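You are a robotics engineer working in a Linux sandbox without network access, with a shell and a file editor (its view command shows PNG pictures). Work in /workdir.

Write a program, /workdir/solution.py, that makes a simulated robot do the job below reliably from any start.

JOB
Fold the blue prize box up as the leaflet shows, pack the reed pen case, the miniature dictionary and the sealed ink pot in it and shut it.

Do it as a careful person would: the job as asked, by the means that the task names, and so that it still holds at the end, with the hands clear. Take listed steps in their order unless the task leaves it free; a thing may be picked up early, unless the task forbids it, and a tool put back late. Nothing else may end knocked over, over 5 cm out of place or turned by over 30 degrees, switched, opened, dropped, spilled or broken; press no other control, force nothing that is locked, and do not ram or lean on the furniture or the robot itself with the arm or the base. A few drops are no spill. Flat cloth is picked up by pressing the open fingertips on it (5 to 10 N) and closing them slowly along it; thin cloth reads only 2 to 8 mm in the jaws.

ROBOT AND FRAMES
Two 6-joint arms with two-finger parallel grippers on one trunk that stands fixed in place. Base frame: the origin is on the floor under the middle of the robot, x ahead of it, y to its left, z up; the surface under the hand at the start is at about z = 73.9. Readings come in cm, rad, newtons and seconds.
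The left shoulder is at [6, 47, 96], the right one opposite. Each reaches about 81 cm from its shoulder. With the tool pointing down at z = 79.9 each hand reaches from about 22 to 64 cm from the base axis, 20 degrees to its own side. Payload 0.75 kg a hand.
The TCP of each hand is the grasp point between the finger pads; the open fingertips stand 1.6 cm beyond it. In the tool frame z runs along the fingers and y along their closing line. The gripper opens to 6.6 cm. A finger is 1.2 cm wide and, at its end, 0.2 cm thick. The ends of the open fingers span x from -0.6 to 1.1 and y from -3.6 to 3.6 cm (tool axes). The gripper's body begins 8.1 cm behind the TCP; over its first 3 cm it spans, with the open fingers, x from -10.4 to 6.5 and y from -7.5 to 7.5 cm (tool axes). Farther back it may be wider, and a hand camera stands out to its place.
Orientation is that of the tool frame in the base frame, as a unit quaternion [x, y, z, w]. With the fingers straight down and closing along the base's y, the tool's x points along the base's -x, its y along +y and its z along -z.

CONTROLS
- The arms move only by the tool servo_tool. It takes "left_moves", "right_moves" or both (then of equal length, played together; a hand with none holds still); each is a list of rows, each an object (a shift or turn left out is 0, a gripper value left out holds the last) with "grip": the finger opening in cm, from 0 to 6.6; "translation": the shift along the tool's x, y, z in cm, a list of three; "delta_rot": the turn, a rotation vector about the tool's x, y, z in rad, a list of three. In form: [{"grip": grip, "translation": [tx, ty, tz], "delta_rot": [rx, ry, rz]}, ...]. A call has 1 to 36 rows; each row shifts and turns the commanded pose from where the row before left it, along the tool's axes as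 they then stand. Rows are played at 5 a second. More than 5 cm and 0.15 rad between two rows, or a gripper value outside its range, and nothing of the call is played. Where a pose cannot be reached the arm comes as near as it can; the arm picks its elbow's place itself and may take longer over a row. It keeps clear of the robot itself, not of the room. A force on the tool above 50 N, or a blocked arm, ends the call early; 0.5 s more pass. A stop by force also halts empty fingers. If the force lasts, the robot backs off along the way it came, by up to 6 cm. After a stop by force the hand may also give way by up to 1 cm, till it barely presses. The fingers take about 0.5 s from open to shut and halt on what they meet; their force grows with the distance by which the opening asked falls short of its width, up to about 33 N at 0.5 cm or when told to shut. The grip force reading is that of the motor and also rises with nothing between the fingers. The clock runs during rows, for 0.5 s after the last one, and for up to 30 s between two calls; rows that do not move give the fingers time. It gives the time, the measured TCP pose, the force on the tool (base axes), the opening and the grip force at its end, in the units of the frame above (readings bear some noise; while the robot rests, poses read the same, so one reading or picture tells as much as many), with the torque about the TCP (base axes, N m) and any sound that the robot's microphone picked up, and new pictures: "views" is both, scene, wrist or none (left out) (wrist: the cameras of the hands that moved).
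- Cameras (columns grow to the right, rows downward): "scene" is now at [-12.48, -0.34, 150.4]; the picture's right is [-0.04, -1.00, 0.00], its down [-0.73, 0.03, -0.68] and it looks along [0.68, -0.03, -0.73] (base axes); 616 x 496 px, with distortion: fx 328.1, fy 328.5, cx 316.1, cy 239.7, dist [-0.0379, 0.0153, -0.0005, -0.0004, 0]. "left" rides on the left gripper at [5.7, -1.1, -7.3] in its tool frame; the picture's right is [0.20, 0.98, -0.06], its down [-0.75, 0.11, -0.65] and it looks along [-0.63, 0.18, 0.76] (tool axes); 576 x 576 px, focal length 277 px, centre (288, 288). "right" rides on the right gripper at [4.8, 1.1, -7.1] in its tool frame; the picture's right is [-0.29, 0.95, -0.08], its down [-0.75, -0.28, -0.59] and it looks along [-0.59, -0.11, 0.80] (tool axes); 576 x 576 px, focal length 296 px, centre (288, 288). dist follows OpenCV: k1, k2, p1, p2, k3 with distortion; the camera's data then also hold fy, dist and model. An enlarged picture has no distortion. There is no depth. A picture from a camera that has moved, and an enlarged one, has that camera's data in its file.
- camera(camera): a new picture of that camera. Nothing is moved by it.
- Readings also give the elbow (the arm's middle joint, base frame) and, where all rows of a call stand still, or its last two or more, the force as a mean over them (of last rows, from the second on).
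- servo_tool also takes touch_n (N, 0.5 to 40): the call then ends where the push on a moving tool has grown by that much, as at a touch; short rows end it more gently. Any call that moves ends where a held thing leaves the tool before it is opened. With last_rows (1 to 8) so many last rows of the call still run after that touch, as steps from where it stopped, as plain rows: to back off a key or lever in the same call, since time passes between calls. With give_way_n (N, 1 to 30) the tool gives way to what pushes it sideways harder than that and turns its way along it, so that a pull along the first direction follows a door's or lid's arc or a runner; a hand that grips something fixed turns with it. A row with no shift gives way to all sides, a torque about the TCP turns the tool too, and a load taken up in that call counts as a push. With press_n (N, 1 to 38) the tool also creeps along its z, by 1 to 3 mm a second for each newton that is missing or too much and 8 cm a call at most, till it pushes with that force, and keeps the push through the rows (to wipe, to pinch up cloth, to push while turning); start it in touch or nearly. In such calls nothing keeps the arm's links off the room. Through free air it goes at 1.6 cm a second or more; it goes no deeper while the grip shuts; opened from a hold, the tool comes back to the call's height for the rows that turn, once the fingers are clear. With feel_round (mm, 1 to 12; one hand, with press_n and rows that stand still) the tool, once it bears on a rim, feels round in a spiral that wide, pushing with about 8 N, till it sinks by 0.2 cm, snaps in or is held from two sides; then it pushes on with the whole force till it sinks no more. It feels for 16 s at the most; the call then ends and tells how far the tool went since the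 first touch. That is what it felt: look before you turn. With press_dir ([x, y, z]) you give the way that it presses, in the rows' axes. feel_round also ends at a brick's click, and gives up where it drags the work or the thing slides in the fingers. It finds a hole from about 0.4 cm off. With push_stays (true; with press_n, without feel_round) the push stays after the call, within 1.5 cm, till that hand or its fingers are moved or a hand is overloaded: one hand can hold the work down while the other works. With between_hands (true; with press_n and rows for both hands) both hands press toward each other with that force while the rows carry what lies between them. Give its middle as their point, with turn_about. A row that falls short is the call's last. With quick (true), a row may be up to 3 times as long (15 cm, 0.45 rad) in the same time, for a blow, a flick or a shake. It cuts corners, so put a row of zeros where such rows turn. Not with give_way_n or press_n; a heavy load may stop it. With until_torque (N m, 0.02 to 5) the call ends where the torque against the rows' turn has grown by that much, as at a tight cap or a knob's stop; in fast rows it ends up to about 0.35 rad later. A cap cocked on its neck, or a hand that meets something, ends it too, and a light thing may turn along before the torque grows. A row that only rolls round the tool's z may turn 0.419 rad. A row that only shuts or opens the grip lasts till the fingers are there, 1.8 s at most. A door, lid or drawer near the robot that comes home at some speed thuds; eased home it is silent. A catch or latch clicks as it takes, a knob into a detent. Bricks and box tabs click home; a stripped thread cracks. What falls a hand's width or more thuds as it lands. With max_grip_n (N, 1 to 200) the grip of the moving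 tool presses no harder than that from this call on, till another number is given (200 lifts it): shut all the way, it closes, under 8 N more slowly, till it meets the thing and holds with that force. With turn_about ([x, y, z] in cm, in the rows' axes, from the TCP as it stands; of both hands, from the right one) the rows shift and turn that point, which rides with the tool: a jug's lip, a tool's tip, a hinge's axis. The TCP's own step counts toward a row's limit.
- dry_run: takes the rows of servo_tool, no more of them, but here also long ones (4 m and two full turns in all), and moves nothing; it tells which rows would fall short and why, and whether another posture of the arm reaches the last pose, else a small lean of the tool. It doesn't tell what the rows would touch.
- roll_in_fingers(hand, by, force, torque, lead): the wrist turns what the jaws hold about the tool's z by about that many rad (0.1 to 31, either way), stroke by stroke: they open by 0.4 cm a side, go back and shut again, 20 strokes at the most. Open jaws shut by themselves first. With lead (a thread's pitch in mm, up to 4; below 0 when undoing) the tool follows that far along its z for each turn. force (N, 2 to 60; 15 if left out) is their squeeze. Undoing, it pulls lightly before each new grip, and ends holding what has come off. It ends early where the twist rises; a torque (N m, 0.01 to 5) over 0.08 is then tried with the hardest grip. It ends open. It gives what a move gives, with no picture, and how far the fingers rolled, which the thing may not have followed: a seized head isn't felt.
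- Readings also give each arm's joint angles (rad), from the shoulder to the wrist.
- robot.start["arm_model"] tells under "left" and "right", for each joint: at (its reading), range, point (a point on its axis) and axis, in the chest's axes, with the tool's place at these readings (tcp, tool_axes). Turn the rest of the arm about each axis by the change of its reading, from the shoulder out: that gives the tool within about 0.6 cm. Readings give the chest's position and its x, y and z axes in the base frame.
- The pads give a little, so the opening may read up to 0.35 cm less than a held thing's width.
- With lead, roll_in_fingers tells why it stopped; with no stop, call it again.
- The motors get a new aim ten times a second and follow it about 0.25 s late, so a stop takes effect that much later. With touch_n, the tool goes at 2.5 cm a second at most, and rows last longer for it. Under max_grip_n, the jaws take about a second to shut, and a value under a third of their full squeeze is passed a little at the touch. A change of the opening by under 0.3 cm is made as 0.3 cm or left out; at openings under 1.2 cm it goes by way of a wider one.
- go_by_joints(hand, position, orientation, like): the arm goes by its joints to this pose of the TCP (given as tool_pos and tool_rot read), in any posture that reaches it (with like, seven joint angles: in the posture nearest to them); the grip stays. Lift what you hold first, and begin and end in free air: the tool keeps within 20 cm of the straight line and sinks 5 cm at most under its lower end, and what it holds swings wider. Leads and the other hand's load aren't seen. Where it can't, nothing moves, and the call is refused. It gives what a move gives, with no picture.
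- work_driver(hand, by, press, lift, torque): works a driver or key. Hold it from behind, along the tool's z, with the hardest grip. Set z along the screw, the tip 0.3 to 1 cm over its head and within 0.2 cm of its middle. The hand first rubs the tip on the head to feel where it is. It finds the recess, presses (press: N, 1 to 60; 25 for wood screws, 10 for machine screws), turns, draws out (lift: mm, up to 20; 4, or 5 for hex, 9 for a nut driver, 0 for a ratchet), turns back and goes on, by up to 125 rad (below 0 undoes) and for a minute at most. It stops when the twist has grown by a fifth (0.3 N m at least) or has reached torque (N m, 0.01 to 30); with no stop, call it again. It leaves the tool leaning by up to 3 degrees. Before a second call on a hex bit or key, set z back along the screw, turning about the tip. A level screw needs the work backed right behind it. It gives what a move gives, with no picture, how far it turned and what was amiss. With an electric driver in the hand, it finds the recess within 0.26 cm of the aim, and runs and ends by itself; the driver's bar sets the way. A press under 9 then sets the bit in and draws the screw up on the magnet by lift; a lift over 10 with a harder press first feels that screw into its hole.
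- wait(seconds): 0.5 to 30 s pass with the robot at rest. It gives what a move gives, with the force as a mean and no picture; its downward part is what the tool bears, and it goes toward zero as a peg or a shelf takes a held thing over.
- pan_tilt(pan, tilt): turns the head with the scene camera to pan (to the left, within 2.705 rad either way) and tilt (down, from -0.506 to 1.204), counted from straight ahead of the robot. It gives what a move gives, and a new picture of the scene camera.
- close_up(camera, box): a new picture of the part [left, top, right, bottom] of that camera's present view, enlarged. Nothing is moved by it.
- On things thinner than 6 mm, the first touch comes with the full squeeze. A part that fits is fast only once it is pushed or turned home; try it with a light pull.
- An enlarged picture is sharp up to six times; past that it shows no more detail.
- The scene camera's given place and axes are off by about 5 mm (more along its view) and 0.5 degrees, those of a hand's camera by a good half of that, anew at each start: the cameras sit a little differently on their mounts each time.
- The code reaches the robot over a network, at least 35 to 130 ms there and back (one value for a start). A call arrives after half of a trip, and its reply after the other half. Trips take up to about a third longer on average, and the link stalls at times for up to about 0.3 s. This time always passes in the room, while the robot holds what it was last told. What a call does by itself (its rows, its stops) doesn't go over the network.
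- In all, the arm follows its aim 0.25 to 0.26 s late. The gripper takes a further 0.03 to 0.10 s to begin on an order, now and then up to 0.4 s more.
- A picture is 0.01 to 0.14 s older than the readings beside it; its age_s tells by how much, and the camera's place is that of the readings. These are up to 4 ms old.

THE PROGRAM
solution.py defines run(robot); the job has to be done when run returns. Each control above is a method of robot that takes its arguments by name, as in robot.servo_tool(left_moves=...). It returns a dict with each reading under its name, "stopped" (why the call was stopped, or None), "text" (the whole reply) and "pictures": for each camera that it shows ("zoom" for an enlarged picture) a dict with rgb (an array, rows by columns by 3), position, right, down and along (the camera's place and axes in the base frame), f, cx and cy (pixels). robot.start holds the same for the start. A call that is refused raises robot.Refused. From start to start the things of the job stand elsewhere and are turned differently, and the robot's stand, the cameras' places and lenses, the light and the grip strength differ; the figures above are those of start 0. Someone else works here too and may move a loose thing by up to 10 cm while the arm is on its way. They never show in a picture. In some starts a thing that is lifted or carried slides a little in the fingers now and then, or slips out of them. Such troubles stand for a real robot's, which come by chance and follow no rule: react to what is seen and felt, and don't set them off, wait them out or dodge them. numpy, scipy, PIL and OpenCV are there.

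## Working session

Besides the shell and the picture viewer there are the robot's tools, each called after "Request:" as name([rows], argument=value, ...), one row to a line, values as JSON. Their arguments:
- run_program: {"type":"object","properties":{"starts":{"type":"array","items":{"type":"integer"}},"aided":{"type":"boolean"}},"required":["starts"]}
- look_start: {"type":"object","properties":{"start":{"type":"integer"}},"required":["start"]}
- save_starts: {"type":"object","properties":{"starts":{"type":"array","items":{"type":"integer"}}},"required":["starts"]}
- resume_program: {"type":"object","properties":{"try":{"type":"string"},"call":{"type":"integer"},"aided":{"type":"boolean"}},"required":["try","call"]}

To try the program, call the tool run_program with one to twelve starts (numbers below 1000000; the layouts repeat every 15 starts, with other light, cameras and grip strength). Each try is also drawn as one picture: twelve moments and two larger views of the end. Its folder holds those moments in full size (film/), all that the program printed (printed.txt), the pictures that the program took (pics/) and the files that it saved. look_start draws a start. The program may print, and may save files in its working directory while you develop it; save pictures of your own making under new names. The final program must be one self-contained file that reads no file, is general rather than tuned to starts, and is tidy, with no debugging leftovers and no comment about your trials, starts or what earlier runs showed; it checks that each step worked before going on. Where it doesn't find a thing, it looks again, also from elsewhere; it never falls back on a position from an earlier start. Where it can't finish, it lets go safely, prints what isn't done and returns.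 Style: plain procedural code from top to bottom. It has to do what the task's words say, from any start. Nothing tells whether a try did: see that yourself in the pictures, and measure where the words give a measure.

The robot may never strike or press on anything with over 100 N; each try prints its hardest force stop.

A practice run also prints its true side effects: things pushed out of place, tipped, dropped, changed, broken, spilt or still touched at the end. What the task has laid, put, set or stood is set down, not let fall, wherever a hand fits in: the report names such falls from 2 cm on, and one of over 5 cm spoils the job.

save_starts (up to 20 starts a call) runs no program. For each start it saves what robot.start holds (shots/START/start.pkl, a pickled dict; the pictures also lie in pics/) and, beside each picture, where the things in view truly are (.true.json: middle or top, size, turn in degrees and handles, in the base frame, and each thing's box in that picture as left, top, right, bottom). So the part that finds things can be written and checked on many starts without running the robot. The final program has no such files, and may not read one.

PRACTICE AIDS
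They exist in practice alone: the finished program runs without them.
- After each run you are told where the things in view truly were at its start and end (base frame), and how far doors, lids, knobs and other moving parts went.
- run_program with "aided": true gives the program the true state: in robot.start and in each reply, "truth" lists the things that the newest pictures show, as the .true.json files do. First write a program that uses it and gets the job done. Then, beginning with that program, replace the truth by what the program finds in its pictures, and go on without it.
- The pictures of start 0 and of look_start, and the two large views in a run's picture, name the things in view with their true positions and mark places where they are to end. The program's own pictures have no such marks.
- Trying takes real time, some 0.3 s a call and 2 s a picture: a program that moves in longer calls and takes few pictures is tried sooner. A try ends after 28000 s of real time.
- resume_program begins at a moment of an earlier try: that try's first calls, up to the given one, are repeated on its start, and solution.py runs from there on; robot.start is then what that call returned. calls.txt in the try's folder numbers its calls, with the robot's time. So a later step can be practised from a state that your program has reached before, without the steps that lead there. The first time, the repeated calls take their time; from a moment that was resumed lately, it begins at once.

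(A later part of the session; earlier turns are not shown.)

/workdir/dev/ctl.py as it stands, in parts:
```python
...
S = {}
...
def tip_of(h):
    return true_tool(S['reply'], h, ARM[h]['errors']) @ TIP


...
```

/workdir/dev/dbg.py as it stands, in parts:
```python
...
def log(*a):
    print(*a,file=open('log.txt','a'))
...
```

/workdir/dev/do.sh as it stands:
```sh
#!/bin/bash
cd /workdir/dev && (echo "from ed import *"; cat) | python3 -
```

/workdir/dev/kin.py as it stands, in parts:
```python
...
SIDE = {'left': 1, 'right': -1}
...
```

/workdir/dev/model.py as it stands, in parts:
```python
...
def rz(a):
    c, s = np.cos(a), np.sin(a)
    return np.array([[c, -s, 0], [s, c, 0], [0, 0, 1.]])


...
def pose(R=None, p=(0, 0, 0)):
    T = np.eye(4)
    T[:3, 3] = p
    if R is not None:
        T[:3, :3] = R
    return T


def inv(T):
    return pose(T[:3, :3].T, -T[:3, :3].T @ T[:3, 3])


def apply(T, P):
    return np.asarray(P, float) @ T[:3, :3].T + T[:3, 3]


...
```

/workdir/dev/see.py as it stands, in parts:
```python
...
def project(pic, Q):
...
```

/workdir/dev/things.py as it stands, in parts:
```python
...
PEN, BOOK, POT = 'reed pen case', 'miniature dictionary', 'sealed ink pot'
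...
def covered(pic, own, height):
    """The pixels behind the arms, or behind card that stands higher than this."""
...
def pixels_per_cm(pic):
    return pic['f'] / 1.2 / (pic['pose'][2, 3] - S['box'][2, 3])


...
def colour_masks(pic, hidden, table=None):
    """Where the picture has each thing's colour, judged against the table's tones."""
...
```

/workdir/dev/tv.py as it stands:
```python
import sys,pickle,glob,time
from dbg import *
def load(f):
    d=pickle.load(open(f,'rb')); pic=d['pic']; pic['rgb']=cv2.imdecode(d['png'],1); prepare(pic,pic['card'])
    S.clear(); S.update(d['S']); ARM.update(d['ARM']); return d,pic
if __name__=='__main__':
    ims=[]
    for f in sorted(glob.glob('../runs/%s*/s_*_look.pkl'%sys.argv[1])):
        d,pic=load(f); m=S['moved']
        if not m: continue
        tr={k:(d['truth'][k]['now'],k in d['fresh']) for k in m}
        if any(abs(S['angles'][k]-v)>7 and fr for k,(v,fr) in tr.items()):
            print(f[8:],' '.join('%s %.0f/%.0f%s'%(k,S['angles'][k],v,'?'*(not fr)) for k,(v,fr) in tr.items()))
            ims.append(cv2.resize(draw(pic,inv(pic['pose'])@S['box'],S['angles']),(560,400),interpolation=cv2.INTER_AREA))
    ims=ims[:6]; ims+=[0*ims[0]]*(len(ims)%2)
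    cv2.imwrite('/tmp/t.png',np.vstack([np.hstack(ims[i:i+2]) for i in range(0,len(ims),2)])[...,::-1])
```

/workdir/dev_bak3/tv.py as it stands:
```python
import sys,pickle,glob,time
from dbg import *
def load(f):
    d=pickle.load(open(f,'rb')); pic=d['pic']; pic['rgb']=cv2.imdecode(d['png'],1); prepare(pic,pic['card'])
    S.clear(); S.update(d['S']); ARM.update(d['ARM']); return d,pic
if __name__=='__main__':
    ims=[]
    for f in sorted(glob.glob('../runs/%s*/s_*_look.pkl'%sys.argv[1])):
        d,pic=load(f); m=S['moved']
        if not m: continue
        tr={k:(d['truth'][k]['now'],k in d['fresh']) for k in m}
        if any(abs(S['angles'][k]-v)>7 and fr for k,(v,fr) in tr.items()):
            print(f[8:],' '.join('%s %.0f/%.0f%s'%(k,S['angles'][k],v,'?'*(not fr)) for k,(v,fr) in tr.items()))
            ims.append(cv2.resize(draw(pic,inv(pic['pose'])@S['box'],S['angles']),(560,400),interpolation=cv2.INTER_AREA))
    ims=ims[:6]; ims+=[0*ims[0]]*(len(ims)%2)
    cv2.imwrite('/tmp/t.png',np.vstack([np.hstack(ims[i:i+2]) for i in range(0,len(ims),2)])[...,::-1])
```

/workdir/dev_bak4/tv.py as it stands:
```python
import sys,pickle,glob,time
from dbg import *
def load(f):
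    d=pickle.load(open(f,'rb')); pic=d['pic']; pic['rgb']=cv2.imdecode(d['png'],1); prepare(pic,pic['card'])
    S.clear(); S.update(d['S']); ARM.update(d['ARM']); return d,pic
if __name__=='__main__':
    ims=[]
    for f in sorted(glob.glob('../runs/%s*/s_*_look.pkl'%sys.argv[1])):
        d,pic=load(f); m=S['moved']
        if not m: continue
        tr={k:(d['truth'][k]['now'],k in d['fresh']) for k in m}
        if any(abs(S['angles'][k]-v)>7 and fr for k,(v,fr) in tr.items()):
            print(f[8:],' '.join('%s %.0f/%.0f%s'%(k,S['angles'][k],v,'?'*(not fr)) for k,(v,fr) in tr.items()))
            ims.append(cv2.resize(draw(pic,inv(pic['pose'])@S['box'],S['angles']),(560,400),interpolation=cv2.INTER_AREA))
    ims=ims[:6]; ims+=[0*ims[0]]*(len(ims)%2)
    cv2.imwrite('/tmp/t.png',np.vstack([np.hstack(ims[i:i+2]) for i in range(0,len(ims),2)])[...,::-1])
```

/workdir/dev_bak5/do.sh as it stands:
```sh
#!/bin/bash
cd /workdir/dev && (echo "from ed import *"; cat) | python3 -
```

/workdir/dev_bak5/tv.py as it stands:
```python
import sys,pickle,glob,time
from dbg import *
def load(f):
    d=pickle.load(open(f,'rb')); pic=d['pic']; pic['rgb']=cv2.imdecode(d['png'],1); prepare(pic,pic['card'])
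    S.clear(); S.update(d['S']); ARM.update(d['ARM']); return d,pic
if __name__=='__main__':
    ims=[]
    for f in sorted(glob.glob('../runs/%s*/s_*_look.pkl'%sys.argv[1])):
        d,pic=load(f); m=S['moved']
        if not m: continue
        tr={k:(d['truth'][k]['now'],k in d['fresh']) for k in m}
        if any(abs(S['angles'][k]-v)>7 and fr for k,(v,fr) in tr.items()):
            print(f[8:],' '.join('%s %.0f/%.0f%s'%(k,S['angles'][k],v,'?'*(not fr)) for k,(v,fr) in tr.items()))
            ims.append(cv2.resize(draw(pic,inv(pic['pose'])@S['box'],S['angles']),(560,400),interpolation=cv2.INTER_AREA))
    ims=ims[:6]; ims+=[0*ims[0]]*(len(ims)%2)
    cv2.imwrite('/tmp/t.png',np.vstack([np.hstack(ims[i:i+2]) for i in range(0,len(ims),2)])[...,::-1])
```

```bash
cd /workdir && cat dev/pack.py; python3 dev/sm.py 068_start54 1 3 | cut -c1-600 | head -4
```

```text
from hands import *
# ---------------------------------------------------------------- moving the things

WORK, PACK = (39.3, -9), (39.5, -5.5)
FREE = [(24, -25), (37, -33), (44, -33), (56, -26), (56, 19), (45, 27), (24, 27)]
SPOTS = {PEN: (0, 4.15), BOOK: (-2.6, -1.25), POT: (4.7, -1.4)}


def in_box(name):
    return (abs(apply(inv(S['box']), S['things'][name]['pose'][:3, 3])[:2]) < [8.6, 6.6]).all()


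def grasp_pose(h, name):
    """Fingers across the thing's width, leaning along its length as far as the arm's reach needs."""
    thing, period = S['things'][name], 90 if name == POT else 180
    p = thing['pose'][:3, 3]
    outward = yaw_of(S['box']) if in_box(name) else np.degrees(np.arctan2(*(p - shoulder(h))[1::-1]))
    heading = outward + (yaw_of(thing['pose']) - outward + period / 2) % period - period / 2
    thing['pose'] = pose(rz(np.radians(heading)), p)
    tip = pose(aim(heading, np.interp(p[0], [52, 59], [14, 25])), p + Z)
    return leaned(h, leaned(h, tip, tip[:3, 1]), margin=0.3)


def pick(h, name):
    """Goes over the thing, takes its exact place from the hand's camera and grips it."""
    for _ in range(4):
        tip = grasp_pose(h, name)
        travel({h: key(tip @ pose(None, -6 * Z), 6.6)}, within=0.4)
        thing = S['things'][name]
        seen = [t for t in sightings(hand_picture(h), name, h) if t['cost'] < 120 and distance(t, thing) < 3]
        if not seen:
            raise RuntimeError('it is no longer there')
        S['things'][name] = seen[0]
        if distance(seen[0], thing) < 1.2:
            break
    tip, width = grasp_pose(h, name), S['things'][name]['size'][1]
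    move({h: [key(tip @ pose(None, -3.5 * Z), min(width + (1.2 if in_box(name) else 2.6), 6.6))]}, step=1, within=0.15)
    move({h: [tip]}, step=0.6, within=0.2)
    move({h: [key(tip, 0)] * 8}, max_grip_n=15)
    if abs(width_of(h) - width) > 0.9 or np.linalg.norm(gap(tip, tip_of(h))[:3]) > 0.8:
        raise RuntimeError('the grip has missed')
    ARM[h]['load'] = tip
    return tip


def carry_height(name, target):
    """How high the fingertips must be for the thing to pass over all that lies on its way."""
    thing, F = S['things'][name], np.array(list(frames(S['angles']).values()))[RIM_PANEL]
    rims = apply(S['box'], np.einsum('nij,nj->ni', F[:, :3, :3], RIM_POINT) + F[:, :3, 3])
    points = np.concatenate([rims] + [block(t) + 1.5 * Z for other, t in S['things'].items() if other != name])
    near = outside(points[:, :2], np.r_[block(thing), block(dict(thing, pose=target))][:, :2]) < 4.5
    return max([0.5, *(points[near, 2] - S['box'][2, 3])]) + 2.1


def put(name, h, spot, packing):
    """Carries a thing to a pose on the table, or in the box's frame, and sets it down there."""
    tip = pick(h, name)
    in_hand = inv(S['things'][name]['pose']) @ tip
    target = S['box'] @ spot if packing else spot
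    height = carry_height(name, target)
    move({h: [raised(tip, height)]}, step=1)
    move({h: [raised(target @ in_hand, height)]}, step=1.5, within=0.4)
    if packing:
        if look() > 3:
            raise RuntimeError('the box has moved')
        target = S['box'] @ spot
        move({h: [raised(target @ in_hand, 6.3)]}, step=1.2, within=0.15)
    if width_of(h) < 1.5:
        raise RuntimeError('it has slipped out')
    down = pose(None, -0.15 * Z) @ target @ in_hand
    move({h: [down]}, step=0.4)
    if tip_of(h)[2, 3] > down[2, 3] + 0.8:
        raise RuntimeError('it does not go down there')
    ARM[h]['load'], S['things'][name]['pose'] = None, target
    move({h: [key(down, min(width_of(h) + 0.9, 6.6))] * 4 + [raised(down, 7)]}, step=0.8, max_grip_n=200)


def in_the_way(points):
    return outside(points[:, :2], np.r_[FREE, corners(S['box'], S['angles'])[:, :2]])


def parking_spot(name, h):
    """The nearest bare place on the table that is clear of the work and within easy reach."""
    thing, z = S['things'][name], S['box'][2, 3] - HALF
    xs, ys, pic = np.arange(24, 62, 0.5), np.arange(10, 54, 0.5) * SIDE[h], side_picture(h)
    grid = np.stack(np.meshgrid(xs, ys, indexing='ij'), -1).reshape(-1, 2)
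    table = colour_masks(pic, covered(pic, None, z + 1))['table'].astype('f4')
    free = (top_view(pic, cv2.medianBlur(table, 3), z, xs, ys)[0].ravel() > 0.5) | (outside(grid, block(thing)[:, :2]) < 2.5)
    free &= in_the_way(grid) > 1.5
    low_camera = -grasp_pose(h, name)[2, 2] < cos(30)
    for other in set(S['things']) - {name}:
        points = block(S['things'][other])
        free &= outside(grid, np.r_[points, points + 8 * low_camera * X][:, :2]) > 3
    shape = np.ones((2 * np.ceil(thing['size'][:2]) + 3).astype(int))
    fits = cv2.erode(free.reshape(len(xs), -1).astype('u1'), shape, borderValue=0).ravel() > 0
    if not fits.any():
        raise RuntimeError('there is no room for it')
    cost = np.linalg.norm(grid - thing['pose'][:2, 3], axis=1) + 3 * np.maximum(abs(grid[:, 0] - 47) - 5, 0)
    return pose(None, [*grid[fits][cost[fits].argmin()], z])


def nearer_hand(name):
    return 'left' if (name == PEN if in_box(name) else S['things'][name]['pose'][1, 3] > 0) else 'right'


def make_room(name):
    """Sets a thing aside if it lies where the blank or the hands have to go, or at the end of the arm's reach."""
    def is_clear():
        h = nearer_hand(name)
        return in_the_way(block(S['things'][name])).min() > 1 and -grasp_pose(h, name)[2, 2] > cos(26)

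    persist(find_things, name)
    if not is_clear():
        put(name, nearer_hand(name), parking_spot(name, nearer_hand(name)), False)
        persist(find_things, name)
    return is_clear()


def pack(name):
    def is_packed():
        u, v, _ = apply(inv(S['box']), block(S['things'][name])).T
        return abs(u).max() < 7.9 and -5.2 < v.min() and v.max() < 6.6

    persist(find_things, name)
    if not is_packed():
        look()
        persist(slide_box, PACK)
        put(name, nearer_hand(name), pose(None, (*SPOTS[name], HALF)), True)
        persist(find_things, name)
        look()
    return is_packed()


##### 068_start54
3 find_things case dictionary pot #32 | s[53]err [0.4 0.1] -0 | s[] | s[] | s[] | s[] | s[40]err [-0.4 0.4] -1 | s[68]err [-0.5 0.5] 2 | s[] | s[] | l[] | r[46]err [ 0.9 -0.5] -1 | s[] | s[] | s[] | l[] | r[] | FAILED find_things case dictionary pot
3 find_things case dictionary pot #47 | s[72]err [-0.5 0.4] -1 | s[] | s[] | s[] | s[] | l[] | r[45]err [ 1. -0.5] -0 | s[] | s[] | s[] | l[] | r[] | FAILED find_things case dictionary pot
3 find_things case dictionary pot #63 | s[72]err [-0.5 0.4] 1 | s[] | s[] | s[] | s[] | l[] | r[41]err [ 0.9 -0.5] -1 | s[] | s[] | s[] | l[] | r[] | FAILED find_things case dictionary pot
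```

```bash
cd /workdir && cat dev/things.py; cat dev/tt.py; ls runs/068_start54 | grep pot | head -20
```

```text
from calib import *
# ---------------------------------------------------------------- finding the things
# A thing is a block: its pose has x along its length and the origin in the middle of its underside.

PEN, BOOK, POT = 'reed pen case', 'miniature dictionary', 'sealed ink pot'
SIZES = {PEN: (13.8, 2.8, 2.2), BOOK: (7.9, 5.1, 2.6), POT: (3.55, 3.55, 2.0)}
BLOCK = np.array(ring(-0.5, 0.5, -0.5, 0.5, 0) + ring(-0.5, 0.5, -0.5, 0.5, 1))


def block(thing):
    return apply(thing['pose'], BLOCK * thing['size'])


def distance(a, b):
    return np.linalg.norm(a['pose'][:2, 3] - b['pose'][:2, 3])


def covered(pic, own, height):
    """The pixels behind the arms, or behind card that stands higher than this."""
    uv, view = pixel_grid(pic, 4), inv(pic['pose'])
    ray = rays(pic, uv).reshape(-1, 3)
    depth, panel, _ = cast(box_solids(view @ S['box'], S['angles']), ray)
    high = (panel >= 0) & (apply(pic['pose'], ray * depth[:, None])[:, 2] > height)
    mask = (high | (cast(np.array(hiding(pic, own)), ray)[1] >= 0)).reshape(uv.shape[:2])
    return cv2.resize(cv2.dilate(mask.astype('u1'), np.ones((3, 3))), pic['rgb'].shape[1::-1]) > 0


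def pixels_per_cm(pic):
    return pic['f'] / 1.2 / (pic['pose'][2, 3] - S['box'][2, 3])


def kernel(pic, cm):
    return np.ones((max(2, int(pixels_per_cm(pic) * cm)),) * 2)


def colour_masks(pic, hidden, table=None):
    """Where the picture has each thing's colour, judged against the table's tones."""
    log = np.log(pic['soft'] + 8)
    tones = np.stack([log[..., 0], log[..., 0] - log[..., 1], log[..., 2] - log[..., 1]], -1)
    if table is None:
        x, y, _ = on_level(pic, pixel_grid(pic, 1), S['box'][2, 3]).transpose(2, 0, 1)
        bare = ~hidden & (pic['blue'] < 0.3) & (abs(x - 46) < 17) & (abs(y) < 55)
        table = np.median(tones[bare if bare.any() else ~bare], 0)
    pic['table'] = table
    light, red, blue = (tones - table).transpose(2, 0, 1)
    masks = {PEN: red > 0.35, BOOK: (red < -0.3) & (tones[..., 1] < -0.22) & (tones[..., 2] < -0.05)}
    other = ~masks[PEN] & ~masks[BOOK] & (pic['blue'] < 0.6)
    masks[POT] = other & ((light < -0.85) | (light < -0.3) & (blue - red > 0.4))
    card = cv2.dilate(cv2.erode((pic['blue'] > 0.6).astype('u1'), kernel(pic, 1)), kernel(pic, 2))
    masks[POT] &= (card == 0) | binary_opening(masks[POT], kernel(pic, 0.55))
    masks['table'] = other & (light > -0.85) & (blue - red < 0.2)
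    return {name: mask & ~hidden for name, mask in masks.items()}


def outside(points, polygon):
    """How far each point lies outside the convex hull of a polygon."""
    a = polygon[cv2.convexHull(polygon.astype('f4'), returnPoints=False)[:, 0]]
    e = unit(np.roll(a, -1, 0) - a)
    return ((points[:, None] - a) * np.c_[e[:, 1], -e[:, 0]]).sum(2).max(1)


def patches(pic, mask, hidden):
    """For each solid patch: its hull, and points of the hull that nothing cuts off."""
    mask = binary_opening(mask, kernel(pic, 0.09)).astype('u1')
    _, labels, stats, _ = cv2.connectedComponentsWithStats(cv2.dilate(mask, kernel(pic, 0.4)))
    cut = cv2.dilate(hidden.astype('u1'), np.ones((7, 7)), borderValue=1)
    for i in 1 + np.flatnonzero(stats[1:, 4] > 2 * pixels_per_cm(pic) ** 2):
        pixels = cv2.findNonZero(mask * (labels == i))
        patch = cv2.convexHull(pixels)[:, 0]
        rim = cv2.findNonZero(cv2.polylines(0 * mask, [patch], True, 1) * (labels == i) * (1 - cut))
        if rim is not None and len(rim) > 20 and len(pixels) > 0.25 * cv2.contourArea(patch):
            yield patch, rim[np.linspace(0, len(rim) - 1, 80).astype(int), 0]


def fit_block(pic, patch, rim, T, size, loose):
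    """Fits a block's pose and size (loose: their nine spreads) to a patch's outline."""
    view = inv(pic['pose'])
    unit_px = 0.12 * pic['f'] / (view @ T)[2, 3]

    def unpack(x):
        return T @ nudge(x * loose), size + (x * loose)[6:]

    def misfit(x):
        N, extent = unpack(x)
        far = outside(np.r_[rim, patch], project(pic, apply(view @ N, BLOCK * extent))) / unit_px
        return np.r_[far[:len(rim)], np.maximum(far[len(rim):], 0), 2 * x]

    result = least_squares(misfit, np.zeros(9), loss='soft_l1', f_scale=2, max_nfev=20, ftol=1e-3)
    return result.cost, *unpack(result.x)


def sightings(pic, name, own=None):
    """What looks like the thing lying on the table or in the box, the best first."""
    size, z = np.array(SIZES[name]), S['box'][2, 3] - HALF
    hidden = covered(pic, own, z + size[2])
    masks, found = colour_masks(pic, hidden), []
    ground = (masks['table'] | hidden | (pic['blue'] > 0.5)).astype('f4')
    for patch, rim in patches(pic, masks[name], hidden):
        flat = on_level(pic, patch.astype(float), z + 0.6 * size[2])[:, :2].astype('f4')
        middle, _, turn = cv2.minAreaRect(flat)
        packed = (abs(apply(inv(S['box']), [*middle, z])[:2]) < [8.6, 6.6]).all()
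        alone = sample(ground, rim[None] + unit(rim - patch.mean(0)) * np.ptp(patch, axis=0).min() * 0.3).mean()
        if 24 < middle[0] < 76 and abs(middle[1]) < 60 and 0.3 < cv2.contourArea(flat) / size[0] / size[1] < 3 and (packed or alone > 0.65):
            cost, T, extent = min((fit_block(pic, patch, rim, pose(rz(np.radians(turn + extra)), [*middle, z + 2 * HALF * packed]),
                                             size, np.r_[4, 4, 0.1, 0, 0, 1, size * 0.06]) for extra in (0, 45, 90)), key=lambda fit: fit[0])
            outline = cv2.convexHull(project(pic, apply(inv(pic['pose']) @ T, BLOCK * extent)).astype('i4'))
            inside = cv2.fillConvexPoly(np.zeros(hidden.shape, 'u1'), outline, 1)
            foreign = sum((inside * masks[other]).sum() for other in {PEN, BOOK} - {name}) / (inside.sum() + 1)
            unseen = max(0.6 - cv2.contourArea(patch) / (cv2.contourArea(outline) + 1), 0)
            found.append(dict(pose=T, size=extent, cost=cost + 400 * (foreign + unseen) + 100 * (1 - alone) * (not packed)))
    return sorted(found, key=lambda thing: thing['cost'])


def confirm(name, guesses):
    """Keeps the best sighting that a close picture of one of these places shows."""
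    found = []
    for i, guess in enumerate(guesses):
        if all(distance(guess, other) > 3 for other in guesses[:i]):
            found += [t for t in sightings(scene_picture([guess['pose'][:3, 3]]), name) if t['cost'] < 120 and distance(t, guess) < 6]
    if found:
        S['things'][name] = min(found, key=lambda thing: thing['cost'])
    return bool(found)


def side_picture(h):
    return scene_picture([[x, y * SIDE[h], S['box'][2, 3]] for x in (24, 75) for y in (-12, 58)])


def find_things(*names):
    """Looks for things where they last were, then all over the table, then with the hands elsewhere and their cameras."""
    missing = list(names)
    for place in RESTS:
        rest(place=place)
        missing = [name for name in missing if name not in S['things'] or not confirm(name, [S['things'][name]])]
        if missing:
            pics = [(side_picture(h), None) for h in SIDE] + [(hand_picture(h), h) for h in SIDE if place != RESTS[0]]
            missing = [name for name in missing if not confirm(name, [t for pic, own in pics for t in sightings(pic, name, own)[:3]])]
        if not missing:
            return True
    return False


# tt.py files... : draws masks and fits of sightings
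import sys
from tv import *
def show(f):
    d,pic=load(f); name=[n for n in SIZES if n.endswith(f.split('_')[-1][:-4])][0]
    own=next((h for h in SIDE if np.linalg.norm(pic['pose'][:3,3]-tip_of(h)[:3,3])<15),None)
    rr=dbg._sightings(pic,name,own); hid=covered(pic,own,S['box'][2,3]+SIZES[name][2]); m=colour_masks(pic,hid)[name]
    im=pic['rgb'].copy(); e=m&~cv2.erode(m.astype('u1'),np.ones((3,3))).astype(bool); im[e]=[255,0,255]; im[hid]=im[hid]*.7
    for r in rr[:1]: cv2.polylines(im,[cv2.convexHull(project(pic,apply(inv(pic['pose'])@r['pose'],BLOCK*r['size'])).astype('f4')).astype('i4')],True,(255,255,0),1)
    print(f.split('/')[-2:],own,[(int(r['cost']),r['pose'][:3,3].round(1),r['size'].round(1)) for r in rr[:2]])
    s=min(400/im.shape[1],320/im.shape[0]); im=cv2.resize(im,None,fx=s,fy=s,interpolation=cv2.INTER_AREA)
    c=np.zeros((320,400,3),'u1'); c[:im.shape[0],:im.shape[1]]=im[:320,:400]; return c
import dbg
ims=[show(glob.glob('/workdir/runs/'+f+'*.pkl')[0]) for f in sys.argv[1:]]
ims+=[0*ims[0]]*(-len(ims)%3)
cv2.imwrite('/tmp/t.png',np.vstack([np.hstack(ims[i:i+3]) for i in range(0,len(ims),3)])[...,::-1])
s_035_pot.pkl
s_036_pot.pkl
s_050_pot.pkl
s_066_pot.pkl
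s_082_pot.pkl
s_098_pot.pkl
s_114_pot.pkl
```

```bash
cd /workdir/dev && ls ../runs/068_start54 | grep dictionary | head -12; python3 tt.py 068_start54/s_035_dict 068_start54/s_039_dict 068_start54/s_041_dict 068_start54/s_042_dict 068_start54/s_045_dict
```

```text
s_035_dictionary.pkl
s_041_dictionary.pkl
s_042_dictionary.pkl
s_047_dictionary.pkl
s_052_dictionary.pkl
s_057_dictionary.pkl
s_058_dictionary.pkl
s_063_dictionary.pkl
s_068_dictionary.pkl
s_073_dictionary.pkl
s_074_dictionary.pkl
s_079_dictionary.pkl
['068_start54', 's_035_dictionary.pkl'] None []Traceback (most recent call last):
  File "/workdir/dev/tt.py", line 14, in <module>
    ims=[show(glob.glob('/workdir/runs/'+f+'*.pkl')[0]) for f in sys.argv[1:]]
              ~~~~~~~~~~~~~~~~~~~~~~~~~~~~~~~~~~~~~^^^
IndexError: list index out of range
```

```bash
cd /workdir/dev && python3 tt.py 068_start54/s_035_dict 068_start54/s_041_dict 068_start54/s_042_dict
```

```text
['068_start54', 's_035_dictionary.pkl'] None []
['068_start54', 's_041_dictionary.pkl'] right [(46, array([ 57.5, -34.3,  74.1]), array([5.5, 4.1, 2.5]))]
['068_start54', 's_042_dictionary.pkl'] None []
```

View /tmp/t.png

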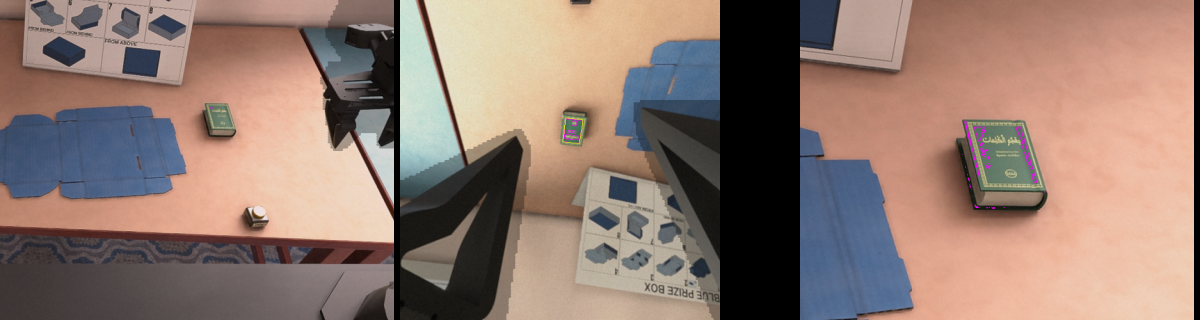

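```bash
cd /workdir/dev && cat tv.py ts.py; cat > /tmp/st.py <<'E'
import sys; sys.path.insert(0,'/workdir/dev')
from tv import *
np.set_printoptions(precision=2,suppress=True,linewidth=200)
for d in sorted(glob.glob('/workdir/runs/0[456][3589]_start*')):
    seen=set()
    for f in sorted(glob.glob(d+'/s_*dictionary.pkl')):
        try: r,pic=load(f)
        except Exception as e: continue
        own=next((h for h in SIDE if np.linalg.norm(pic['pose'][:3,3]-tip_of(h)[:3,3])<15),None)
        if own in seen or BOOK not in r['fresh'] or (own is None and pixels_per_cm(pic)<8): continue
        seen.add(own); t=r['fresh'][BOOK]
        T=S['scene']@S.get('toff',np.eye(4))@pose(rz(np.radians(t['yaw'])),t['centre'])
        g=np.array([(a,b,1.3) for a in np.linspace(-2,2,15) for b in np.linspace(-3.2,3.2,20)])
        uv=project(pic,apply(inv(pic['pose'])@T,g)).astype(int); uv=uv[(uv>=0).all(1)&(uv<pic['rgb'].shape[1::-1]).all(1)]
        if len(uv)<100: continue
        colour_masks(pic,covered(pic,own,S['box'][2,3]+2.6))
        lg=np.log(pic['soft']+8); tn=np.stack([lg[...,0],lg[...,0]-lg[...,1],lg[...,2]-lg[...,1]],-1); p=tn[uv[:,1],uv[:,0]]
        card=np.median(tn[pic['blue']>.8],0) if (pic['blue']>.8).any() else 0
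        print(d[-11:],(own or 's')[0],'tab',pic['table'],'book',np.median(p[p[:,1]<np.percentile(p[:,1],60)],0),'card',card)
E
python3 /tmp/st.py | sort -k2,2 -s | awk '{$1=substr($1,1,3)"/"substr($1,length($1)-1); print}' | grep -v "^053\|^059" | cut -c1-100
```

```text
import sys,pickle,glob,time
from dbg import *
def load(f):
    d=pickle.load(open(f,'rb')); pic=d['pic']; pic['rgb']=cv2.imdecode(d['png'],1); prepare(pic,pic['card'])
    S.clear(); S.update(d['S']); ARM.update(d['ARM']); return d,pic
if __name__=='__main__':
    ims=[]
    for f in sorted(glob.glob('../runs/%s*/s_*_look.pkl'%sys.argv[1])):
        d,pic=load(f); m=S['moved']
        if not m: continue
        tr={k:(d['truth'][k]['now'],k in d['fresh']) for k in m}
        if any(abs(S['angles'][k]-v)>7 and fr for k,(v,fr) in tr.items()):
            print(f[8:],' '.join('%s %.0f/%.0f%s'%(k,S['angles'][k],v,'?'*(not fr)) for k,(v,fr) in tr.items()))
            ims.append(cv2.resize(draw(pic,inv(pic['pose'])@S['box'],S['angles']),(560,400),interpolation=cv2.INTER_AREA))
    ims=ims[:6]; ims+=[0*ims[0]]*(len(ims)%2)
    cv2.imwrite('/tmp/t.png',np.vstack([np.hstack(ims[i:i+2]) for i in range(0,len(ims),2)])[...,::-1])
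# ts.py RUNGLOB name : re-runs sightings offline on recorded close pictures
import sys
from tv import *
import dbg
from multiprocessing import Pool
def one(f):
    cv2.setNumThreads(1); d,pic=load(f); name=[n for n in SIZES if n.endswith(sys.argv[2])][0]
    own=next((h for h in SIDE if np.linalg.norm(pic['pose'][:3,3]-tip_of(h)[:3,3])<15),None)
    if name not in d['fresh'] or 'toff' not in S or (not own and pic['f']<1500): return None
    t=d['fresh'][name]; T=S['scene']@S['toff']; p=apply(T,t['centre']); rr=dbg._sightings(pic,name,own); per=90 if name==POT else 180
    bad=[(int(r['cost']),r['pose'][:2,3].round()) for r in rr if np.linalg.norm(r['pose'][:2,3]-p[:2])>=4 and r['cost']<150]; rr=[r for r in rr if np.linalg.norm(r['pose'][:2,3]-p[:2])<4]
    if bad: print('FALSE',f[8:],own,bad)
    if not in_view(pic,project(pic,apply(inv(pic['pose']),p)),60): return None
    if not rr: return f[8:],own,[9,9,9,999]
    return f[8:],own,[*(rr[0]['pose'][:2,3]-p[:2]),(yaw_of(rr[0]['pose'])-t['yaw']-yaw_of(T)-90*(name==BOOK)+per/2)%per-per/2,rr[0]['cost']]
with Pool(2) as p: R=[r for r in p.map(one,sorted(glob.glob('../runs/%s/s_*_%s.pkl'%tuple(sys.argv[1:3])))) if r]
for hand in (0,1):
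    A=np.array([r[2] for r in R if bool(r[1])==hand]); print('hand' if hand else 'scene',len(A),np.median(A,0),np.percentile(abs(A),90,axis=0))
for f,o,e in R:
    if np.hypot(*e[:2])>(.6 if o else 1) or abs(e[2])>7 or e[3]>85: print(f,o,np.round(e,1))
/04/t0 r tab [ 4.99 0.11 -0.34] book [ 3.72 -0.66 -0.33] card [ 3.88 -0.33 0.33]
058/17 r tab [ 5.18 0.09 -0.32] book [ 4.14 -0.48 -0.39] card [ 4.4 -0.24 0.3 ]
058/18 r tab [ 5.15 0.06 -0.2 ] book [ 4.14 -0.43 -0.16] card [ 4.05 -0.28 0.4 ]
058/19 r tab [ 4.9 0.11 -0.23] book [ 3.83 -0.55 -0.27] card [ 4.13 -0.33 0.32]
058/23 r tab [ 5.1 0.06 -0.12] book [ 3.81 -0.54 -0.32] card [ 4.09 -0.33 0.37]
058/29 r tab [ 5.01 0.31 -0.38] book [ 3.87 -0.28 -0.31] card [ 3.88 -0.2 0.28]
065/31 r tab [ 5.19 0.1 -0.29] book [ 4.01 -0.54 -0.33] card [ 3.93 -0.21 0.3 ]
065/36 r tab [ 5.18 0.15 -0.24] book [ 4.33 -0.32 -0.2 ] card 0
065/37 r tab [ 4.9 0.1 -0.28] book [ 3.78 -0.58 -0.36] card [ 4. -0.3 0.38]
065/41 r tab [ 5. 0.11 -0.16] book [ 3.99 -0.46 -0.21] card 0
065/42 r tab [ 5.15 0.1 -0.23] book [ 4.19 -0.54 -0.28] card [ 4.29 -0.34 0.45]
065/43 r tab [ 4.81 -0.02 -0.54] book [ 3.71 -0.68 -0.55] card [ 3.48 -0.42 0.25]
068/47 r tab [ 4.96 0.22 -0.23] book [ 3.77 -0.46 -0.26] card 0
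068/48 r tab [ 5.08 0.14 -0.33] book [ 3.61 -0.51 -0.4 ] card [ 3.92 -0.27 0.23]
068/49 r tab [ 5.15 0.11 -0.17] book [ 4.32 -0.42 -0.12] card [ 4.37 -0.32 0.28]
068/53 r tab [ 4.9 0.26 -0.14] book [ 3.85 -0.59 -0.36] card [ 4.15 -0.28 0.32]
068/54 r tab [ 5.46 0.17 -0.21] book [ 4.44 -0.39 -0.26] card [ 4.46 -0.28 0.24]
068/57 r tab [ 5.22 0.02 -0.28] book [ 4.06 -0.55 -0.23] card [ 4.08 -0.35 0.35]
068/59 r tab [ 4.89 0.04 -0.39] book [ 3.86 -0.46 -0.43] card [ 3.87 -0.37 0.23]
/04/t0 s tab [ 5.19 0.14 -0.43] book [ 3.92 -0.58 -0.36] card 0
058/16 s tab [ 4.92 0.06 -0.12] book [ 4.05 -0.46 -0.24] card [ 4.04 -0.4 0.28]
058/17 s tab [ 5.17 0.19 -0.32] book [ 4.1 -0.4 -0.41] card [ 4.23 -0.22 0.34]
058/18 s tab [ 5.36 -0. -0.27] book [ 4.54 -0.38 -0.2 ] card [ 4.4 -0.39 0.37]
058/19 s tab [ 4.85 0.11 -0.19] book [ 3.73 -0.49 -0.23] card [ 3.97 -0.32 0.32]
058/23 s tab [ 5.1 0.07 -0.17] book [ 3.84 -0.62 -0.38] card [ 4.07 -0.42 0.35]
058/29 s tab [ 5.02 0.13 -0.39] book [ 3.82 -0.6 -0.27] card [ 4.03 -0.36 0.33]
065/31 s tab [ 5.33 0.04 -0.18] book [ 4.23 -0.47 -0.16] card [ 4.52 -0.26 0.33]
065/35 s tab [ 5.21 0.18 -0.23] book [ 4.13 -0.5 -0.33] card [ 4.19 -0.38 0.25]
065/36 s tab [ 5.3 0.13 -0.29] book [ 4.38 -0.33 -0.22] card [ 4.45 -0.21 0.28]
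065/37 s tab [ 5.15 0.07 -0.29] book [ 4.19 -0.45 -0.34] card [ 4.4 -0.3 0.22]
065/40 s tab [ 5.21 0.12 -0.19] book [ 3.83 -0.61 -0.35] card [ 4.11 -0.29 0.36]
065/41 s tab [ 5.01 0.07 -0.19] book [ 3.94 -0.54 -0.24] card [ 4.12 -0.31 0.41]
065/42 s tab [ 5.26 0.15 -0.12] book [ 4.22 -0.43 -0.27] card [ 4.31 -0.3 0.41]
065/43 s tab [ 5.02 0.03 -0.48] book [ 4.01 -0.5 -0.44] card [ 4.2 -0.37 0.22]
068/45 s tab [ 5.05 0.15 -0.31] book [ 4.04 -0.37 -0.31] card [ 4.2 -0.22 0.3 ]
068/47 s tab [ 5.09 0.24 -0.11] book [ 4. -0.38 -0.14] card [ 4.06 -0.39 0.41]
068/48 s tab [ 5.07 0.09 -0.27] book [ 3.88 -0.48 -0.27] card [ 4.21 -0.27 0.35]
068/49 s tab [ 5.12 0.17 -0.17] book [ 4.33 -0.37 -0.15] card [ 4.35 -0.34 0.26]
068/50 s tab [ 5.41 0.08 -0.33] book [ 4.37 -0.44 -0.27] card [ 4.33 -0.31 0.34]
068/53 s tab [ 4.84 0.14 -0.23] book [ 3.84 -0.62 -0.43] card [ 4.01 -0.42 0.22]
068/54 s tab [ 5.48 0.25 -0.14] book [ 4.66 -0.2 -0.16] card [ 4.48 -0.22 0.28]
068/55 s tab [ 5.19 0.14 -0.11] book [ 4.14 -0.43 -0.18] card [ 4.46 -0.41 0.36]
068/57 s tab [ 5.46 0.09 -0.25] book [ 4.43 -0.42 -0.2 ] card [ 4.4 -0.32 0.38]
068/59 s tab [ 5.21 0.18 -0.33] book [ 3.98 -0.51 -0.39] card [ 4.11 -0.3 0.38]
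```

```bash
cd /workdir && dev/do.sh <<'E'
sub('things.py',"BOOK: (red < -0.3) & (tones[..., 1] < -0.22) & (tones[..., 2] < -0.05)}","BOOK: (red < -0.25) & (red + blue < -0.15) & (blue < 0.25)}")
E
cd dev; for n in dictionary pot; do python3 ts.py '06[58]_*' $n; done; sed -n 1,75p see.py
```

```text
scene 68 [ 0.07 -0.08  0.28  8.9 ] [ 0.28  0.17  0.7  15.62]
hand 29 [ 0.31 -0.06  0.37 21.83] [  9.   9.   9. 999.]
068_start54/s_041_dictionary.pkl right [ 0.6 -0.4 -1.6 32. ]
068_start54/s_047_dictionary.pkl right [  9   9   9 999]
068_start54/s_057_dictionary.pkl right [ 0.7 -0.5 -1.3 49.7]
068_start54/s_063_dictionary.pkl right [  9   9   9 999]
068_start54/s_073_dictionary.pkl right [ 0.6 -0.5 -2.8 43.4]
068_start54/s_079_dictionary.pkl right [  9   9   9 999]
068_start54/s_089_dictionary.pkl right [ 0.6 -0.4 -0.6 39.6]
068_start54/s_095_dictionary.pkl right [  9   9   9 999]
068_start54/s_105_dictionary.pkl right [ 0.7 -0.4 -1.4 44.7]
068_start54/s_111_dictionary.pkl right [  9   9   9 999]
068_start54/s_121_dictionary.pkl right [ 0.7 -0.4 -0.7 53.6]
068_start54/s_127_dictionary.pkl right [  9   9   9 999]
068_start59/s_044_dictionary.pkl right [ 0.7  0.1  0.9 21.8]
FALSE 068_start53/s_074_pot.pkl None [(119, array([ 29., -45.]))]
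scene 75 [-0.15  0.23  0.35 38.  ] [ 0.5   0.39  3.06 65.65]
hand 24 [-0.09  0.04  0.03 24.26] [ 0.34  0.34  2.99 48.96]
065_start41/s_479_pot.pkl None [ -0.1   0.4 -38.5  54.4]
068_start45/s_073_pot.pkl right [-0.8  1.8 -0.3 37.1]
from kin import *
# ---------------------------------------------------------------- pictures

def cam_pose(pic):
    R = np.stack([pic['right'], pic['down'], pic['along']], 1)
    return pose(Rot.from_matrix(R).as_matrix(), pic['position'])


def project(pic, Q):
    depth = np.maximum(Q[..., 2], 0.1)
    x, y = Q[..., 0] / depth, Q[..., 1] / depth
    if pic.get('dist') is not None:
        k1, k2, p1, p2, k3 = pic['dist']
        r = x * x + y * y
        g = 1 + r * (k1 + r * (k2 + r * k3))
        x, y = x * g + 2 * p1 * x * y + p2 * (r + 2 * x * x), y * g + p1 * (r + 2 * y * y) + 2 * p2 * x * y
    return np.stack([pic['cx'] + pic['f'] * x - .5, pic['cy'] + pic.get('fy', pic['f']) * y - .5], -1)


def rays(pic, uv):
    """Rays of a picture without distortion, scaled to depth 1."""
    return np.concatenate([(uv + .5 - [pic['cx'], pic['cy']]) / pic['f'], np.ones_like(uv[..., :1])], -1)


def on_level(pic, uv, z):
    ray = rays(pic, uv) @ pic['pose'][:3, :3].T
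    return pic['pose'][:3, 3] + ray * (z - pic['pose'][2, 3]) / ray[..., 2:]


def sample(image, uv):
    return cv2.remap(image, uv[..., 0].astype('f4'), uv[..., 1].astype('f4'), cv2.INTER_LINEAR,
                     borderMode=cv2.BORDER_REPLICATE)


def in_view(pic, uv, margin=3):
    return (uv > margin).all(-1) & (uv < np.array(pic['rgb'].shape[1::-1]) - 1 - margin).all(-1)


def edge_normals(pic, Q, along):
    uv = project(pic, Q)
    t = unit(project(pic, Q + 0.01 * along) - uv)
    return uv, np.stack([t[:, 1], -t[:, 0]], 1)


def pixel_slopes(pic, Q, normal):
    uv = project(pic, Q)
    return np.stack([((project(pic, Q + 1e-3 * e) - uv) * normal).sum(1) * 1e3 for e in np.eye(3)], 1)


def placed(planes, T):
    n = planes[..., :3] @ T[:3, :3].T
    return np.concatenate([n, (planes[..., 3] - n @ T[:3, 3])[..., None]], -1)


def cast(solids, ray):
    """First hit of rays from the origin on convex solids: depth, solid (-1 for none), plane."""
    solids = solids.astype('f4')
    slope = (solids[..., :3].reshape(-1, 3) @ ray.T.astype('f4')).reshape(*solids.shape[:2], -1) + 1e-9
    t = -solids[..., 3:] / slope
    enter = np.where(slope < 0, t, -1e9)
    near = enter.max(1)
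    near[(near > np.where(slope > 0, t, 1e9).min(1)) | (near < 0)] = 1e9
    first, k = near.argmin(0), np.arange(len(ray))
    depth = near[first, k]
    return depth, np.where(depth < 1e8, first, -1), enter[first, :, k].argmax(1)


def blue_ratio(rgb):
    return (rgb[..., 2] - rgb[..., 0]) / (rgb[..., 2] + rgb[..., 0] + 12)


def prepare(pic, card=None):
    """Adds how much each pixel looks like the blue card; card is the card's blue ratio in this camera."""
    pic['soft'] = cv2.GaussianBlur(pic['rgb'].astype('f4'), (0, 0), 0.7)
    ratio = blue_ratio(pic['soft'])
```

Request:
save_starts(starts=[1000,1001,1002,1003,1004,1005,1006,1007,1008,1009,1010,1011,1012,1013,1014,1015,1016,1017,1018,1019])

```text
shots/1000: start.pkl, pics/000_scene.true.json, pics/000_right.true.json, pics/000_left.true.json
shots/1001: start.pkl, pics/000_scene.true.json, pics/000_right.true.json, pics/000_left.true.json
shots/1002: start.pkl, pics/000_scene.true.json, pics/000_right.true.json, pics/000_left.true.json
shots/1003: start.pkl, pics/000_scene.true.json, pics/000_right.true.json, pics/000_left.true.json
shots/1004: start.pkl, pics/000_scene.true.json, pics/000_right.true.json, pics/000_left.true.json
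shots/1005: start.pkl, pics/000_scene.true.json, pics/000_right.true.json, pics/000_left.true.json
shots/1006: start.pkl, pics/000_scene.true.json, pics/000_right.true.json, pics/000_left.true.json
shots/1007: start.pkl, pics/000_scene.true.json, pics/000_right.true.json, pics/000_left.true.json
shots/1008: start.pkl, pics/000_scene.true.json, pics/000_right.true.json, pics/000_left.true.json
shots/1009: start.pkl, pics/000_scene.true.json, pics/000_right.true.json, pics/000_left.true.json
shots/1010: start.pkl, pics/000_scene.true.json, pics/000_right.true.json, pics/000_left.true.json
shots/1011: start.pkl, pics/000_scene.true.json, pics/000_right.true.json, pics/000_left.true.json
shots/1012: start.pkl, pics/000_scene.true.json, pics/000_right.true.json, pics/000_left.true.json
shots/1013: start.pkl, pics/000_scene.true.json, pics/000_right.true.json, pics/000_left.true.json
shots/1014: start.pkl, pics/000_scene.true.json, pics/000_right.true.json, pics/000_left.true.json
shots/1015: start.pkl, pics/000_scene.true.json, pics/000_right.true.json, pics/000_left.true.json
shots/1016: start.pkl, pics/000_scene.true.json, pics/000_right.true.json, pics/000_left.true.json
shots/1017: start.pkl, pics/000_scene.true.json, pics/000_right.true.json, pics/000_left.true.json
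shots/1018: start.pkl, pics/000_scene.true.json, pics/000_right.true.json, pics/000_left.true.json
shots/1019: start.pkl, pics/000_scene.true.json, pics/000_right.true.json, pics/000_left.true.json
```

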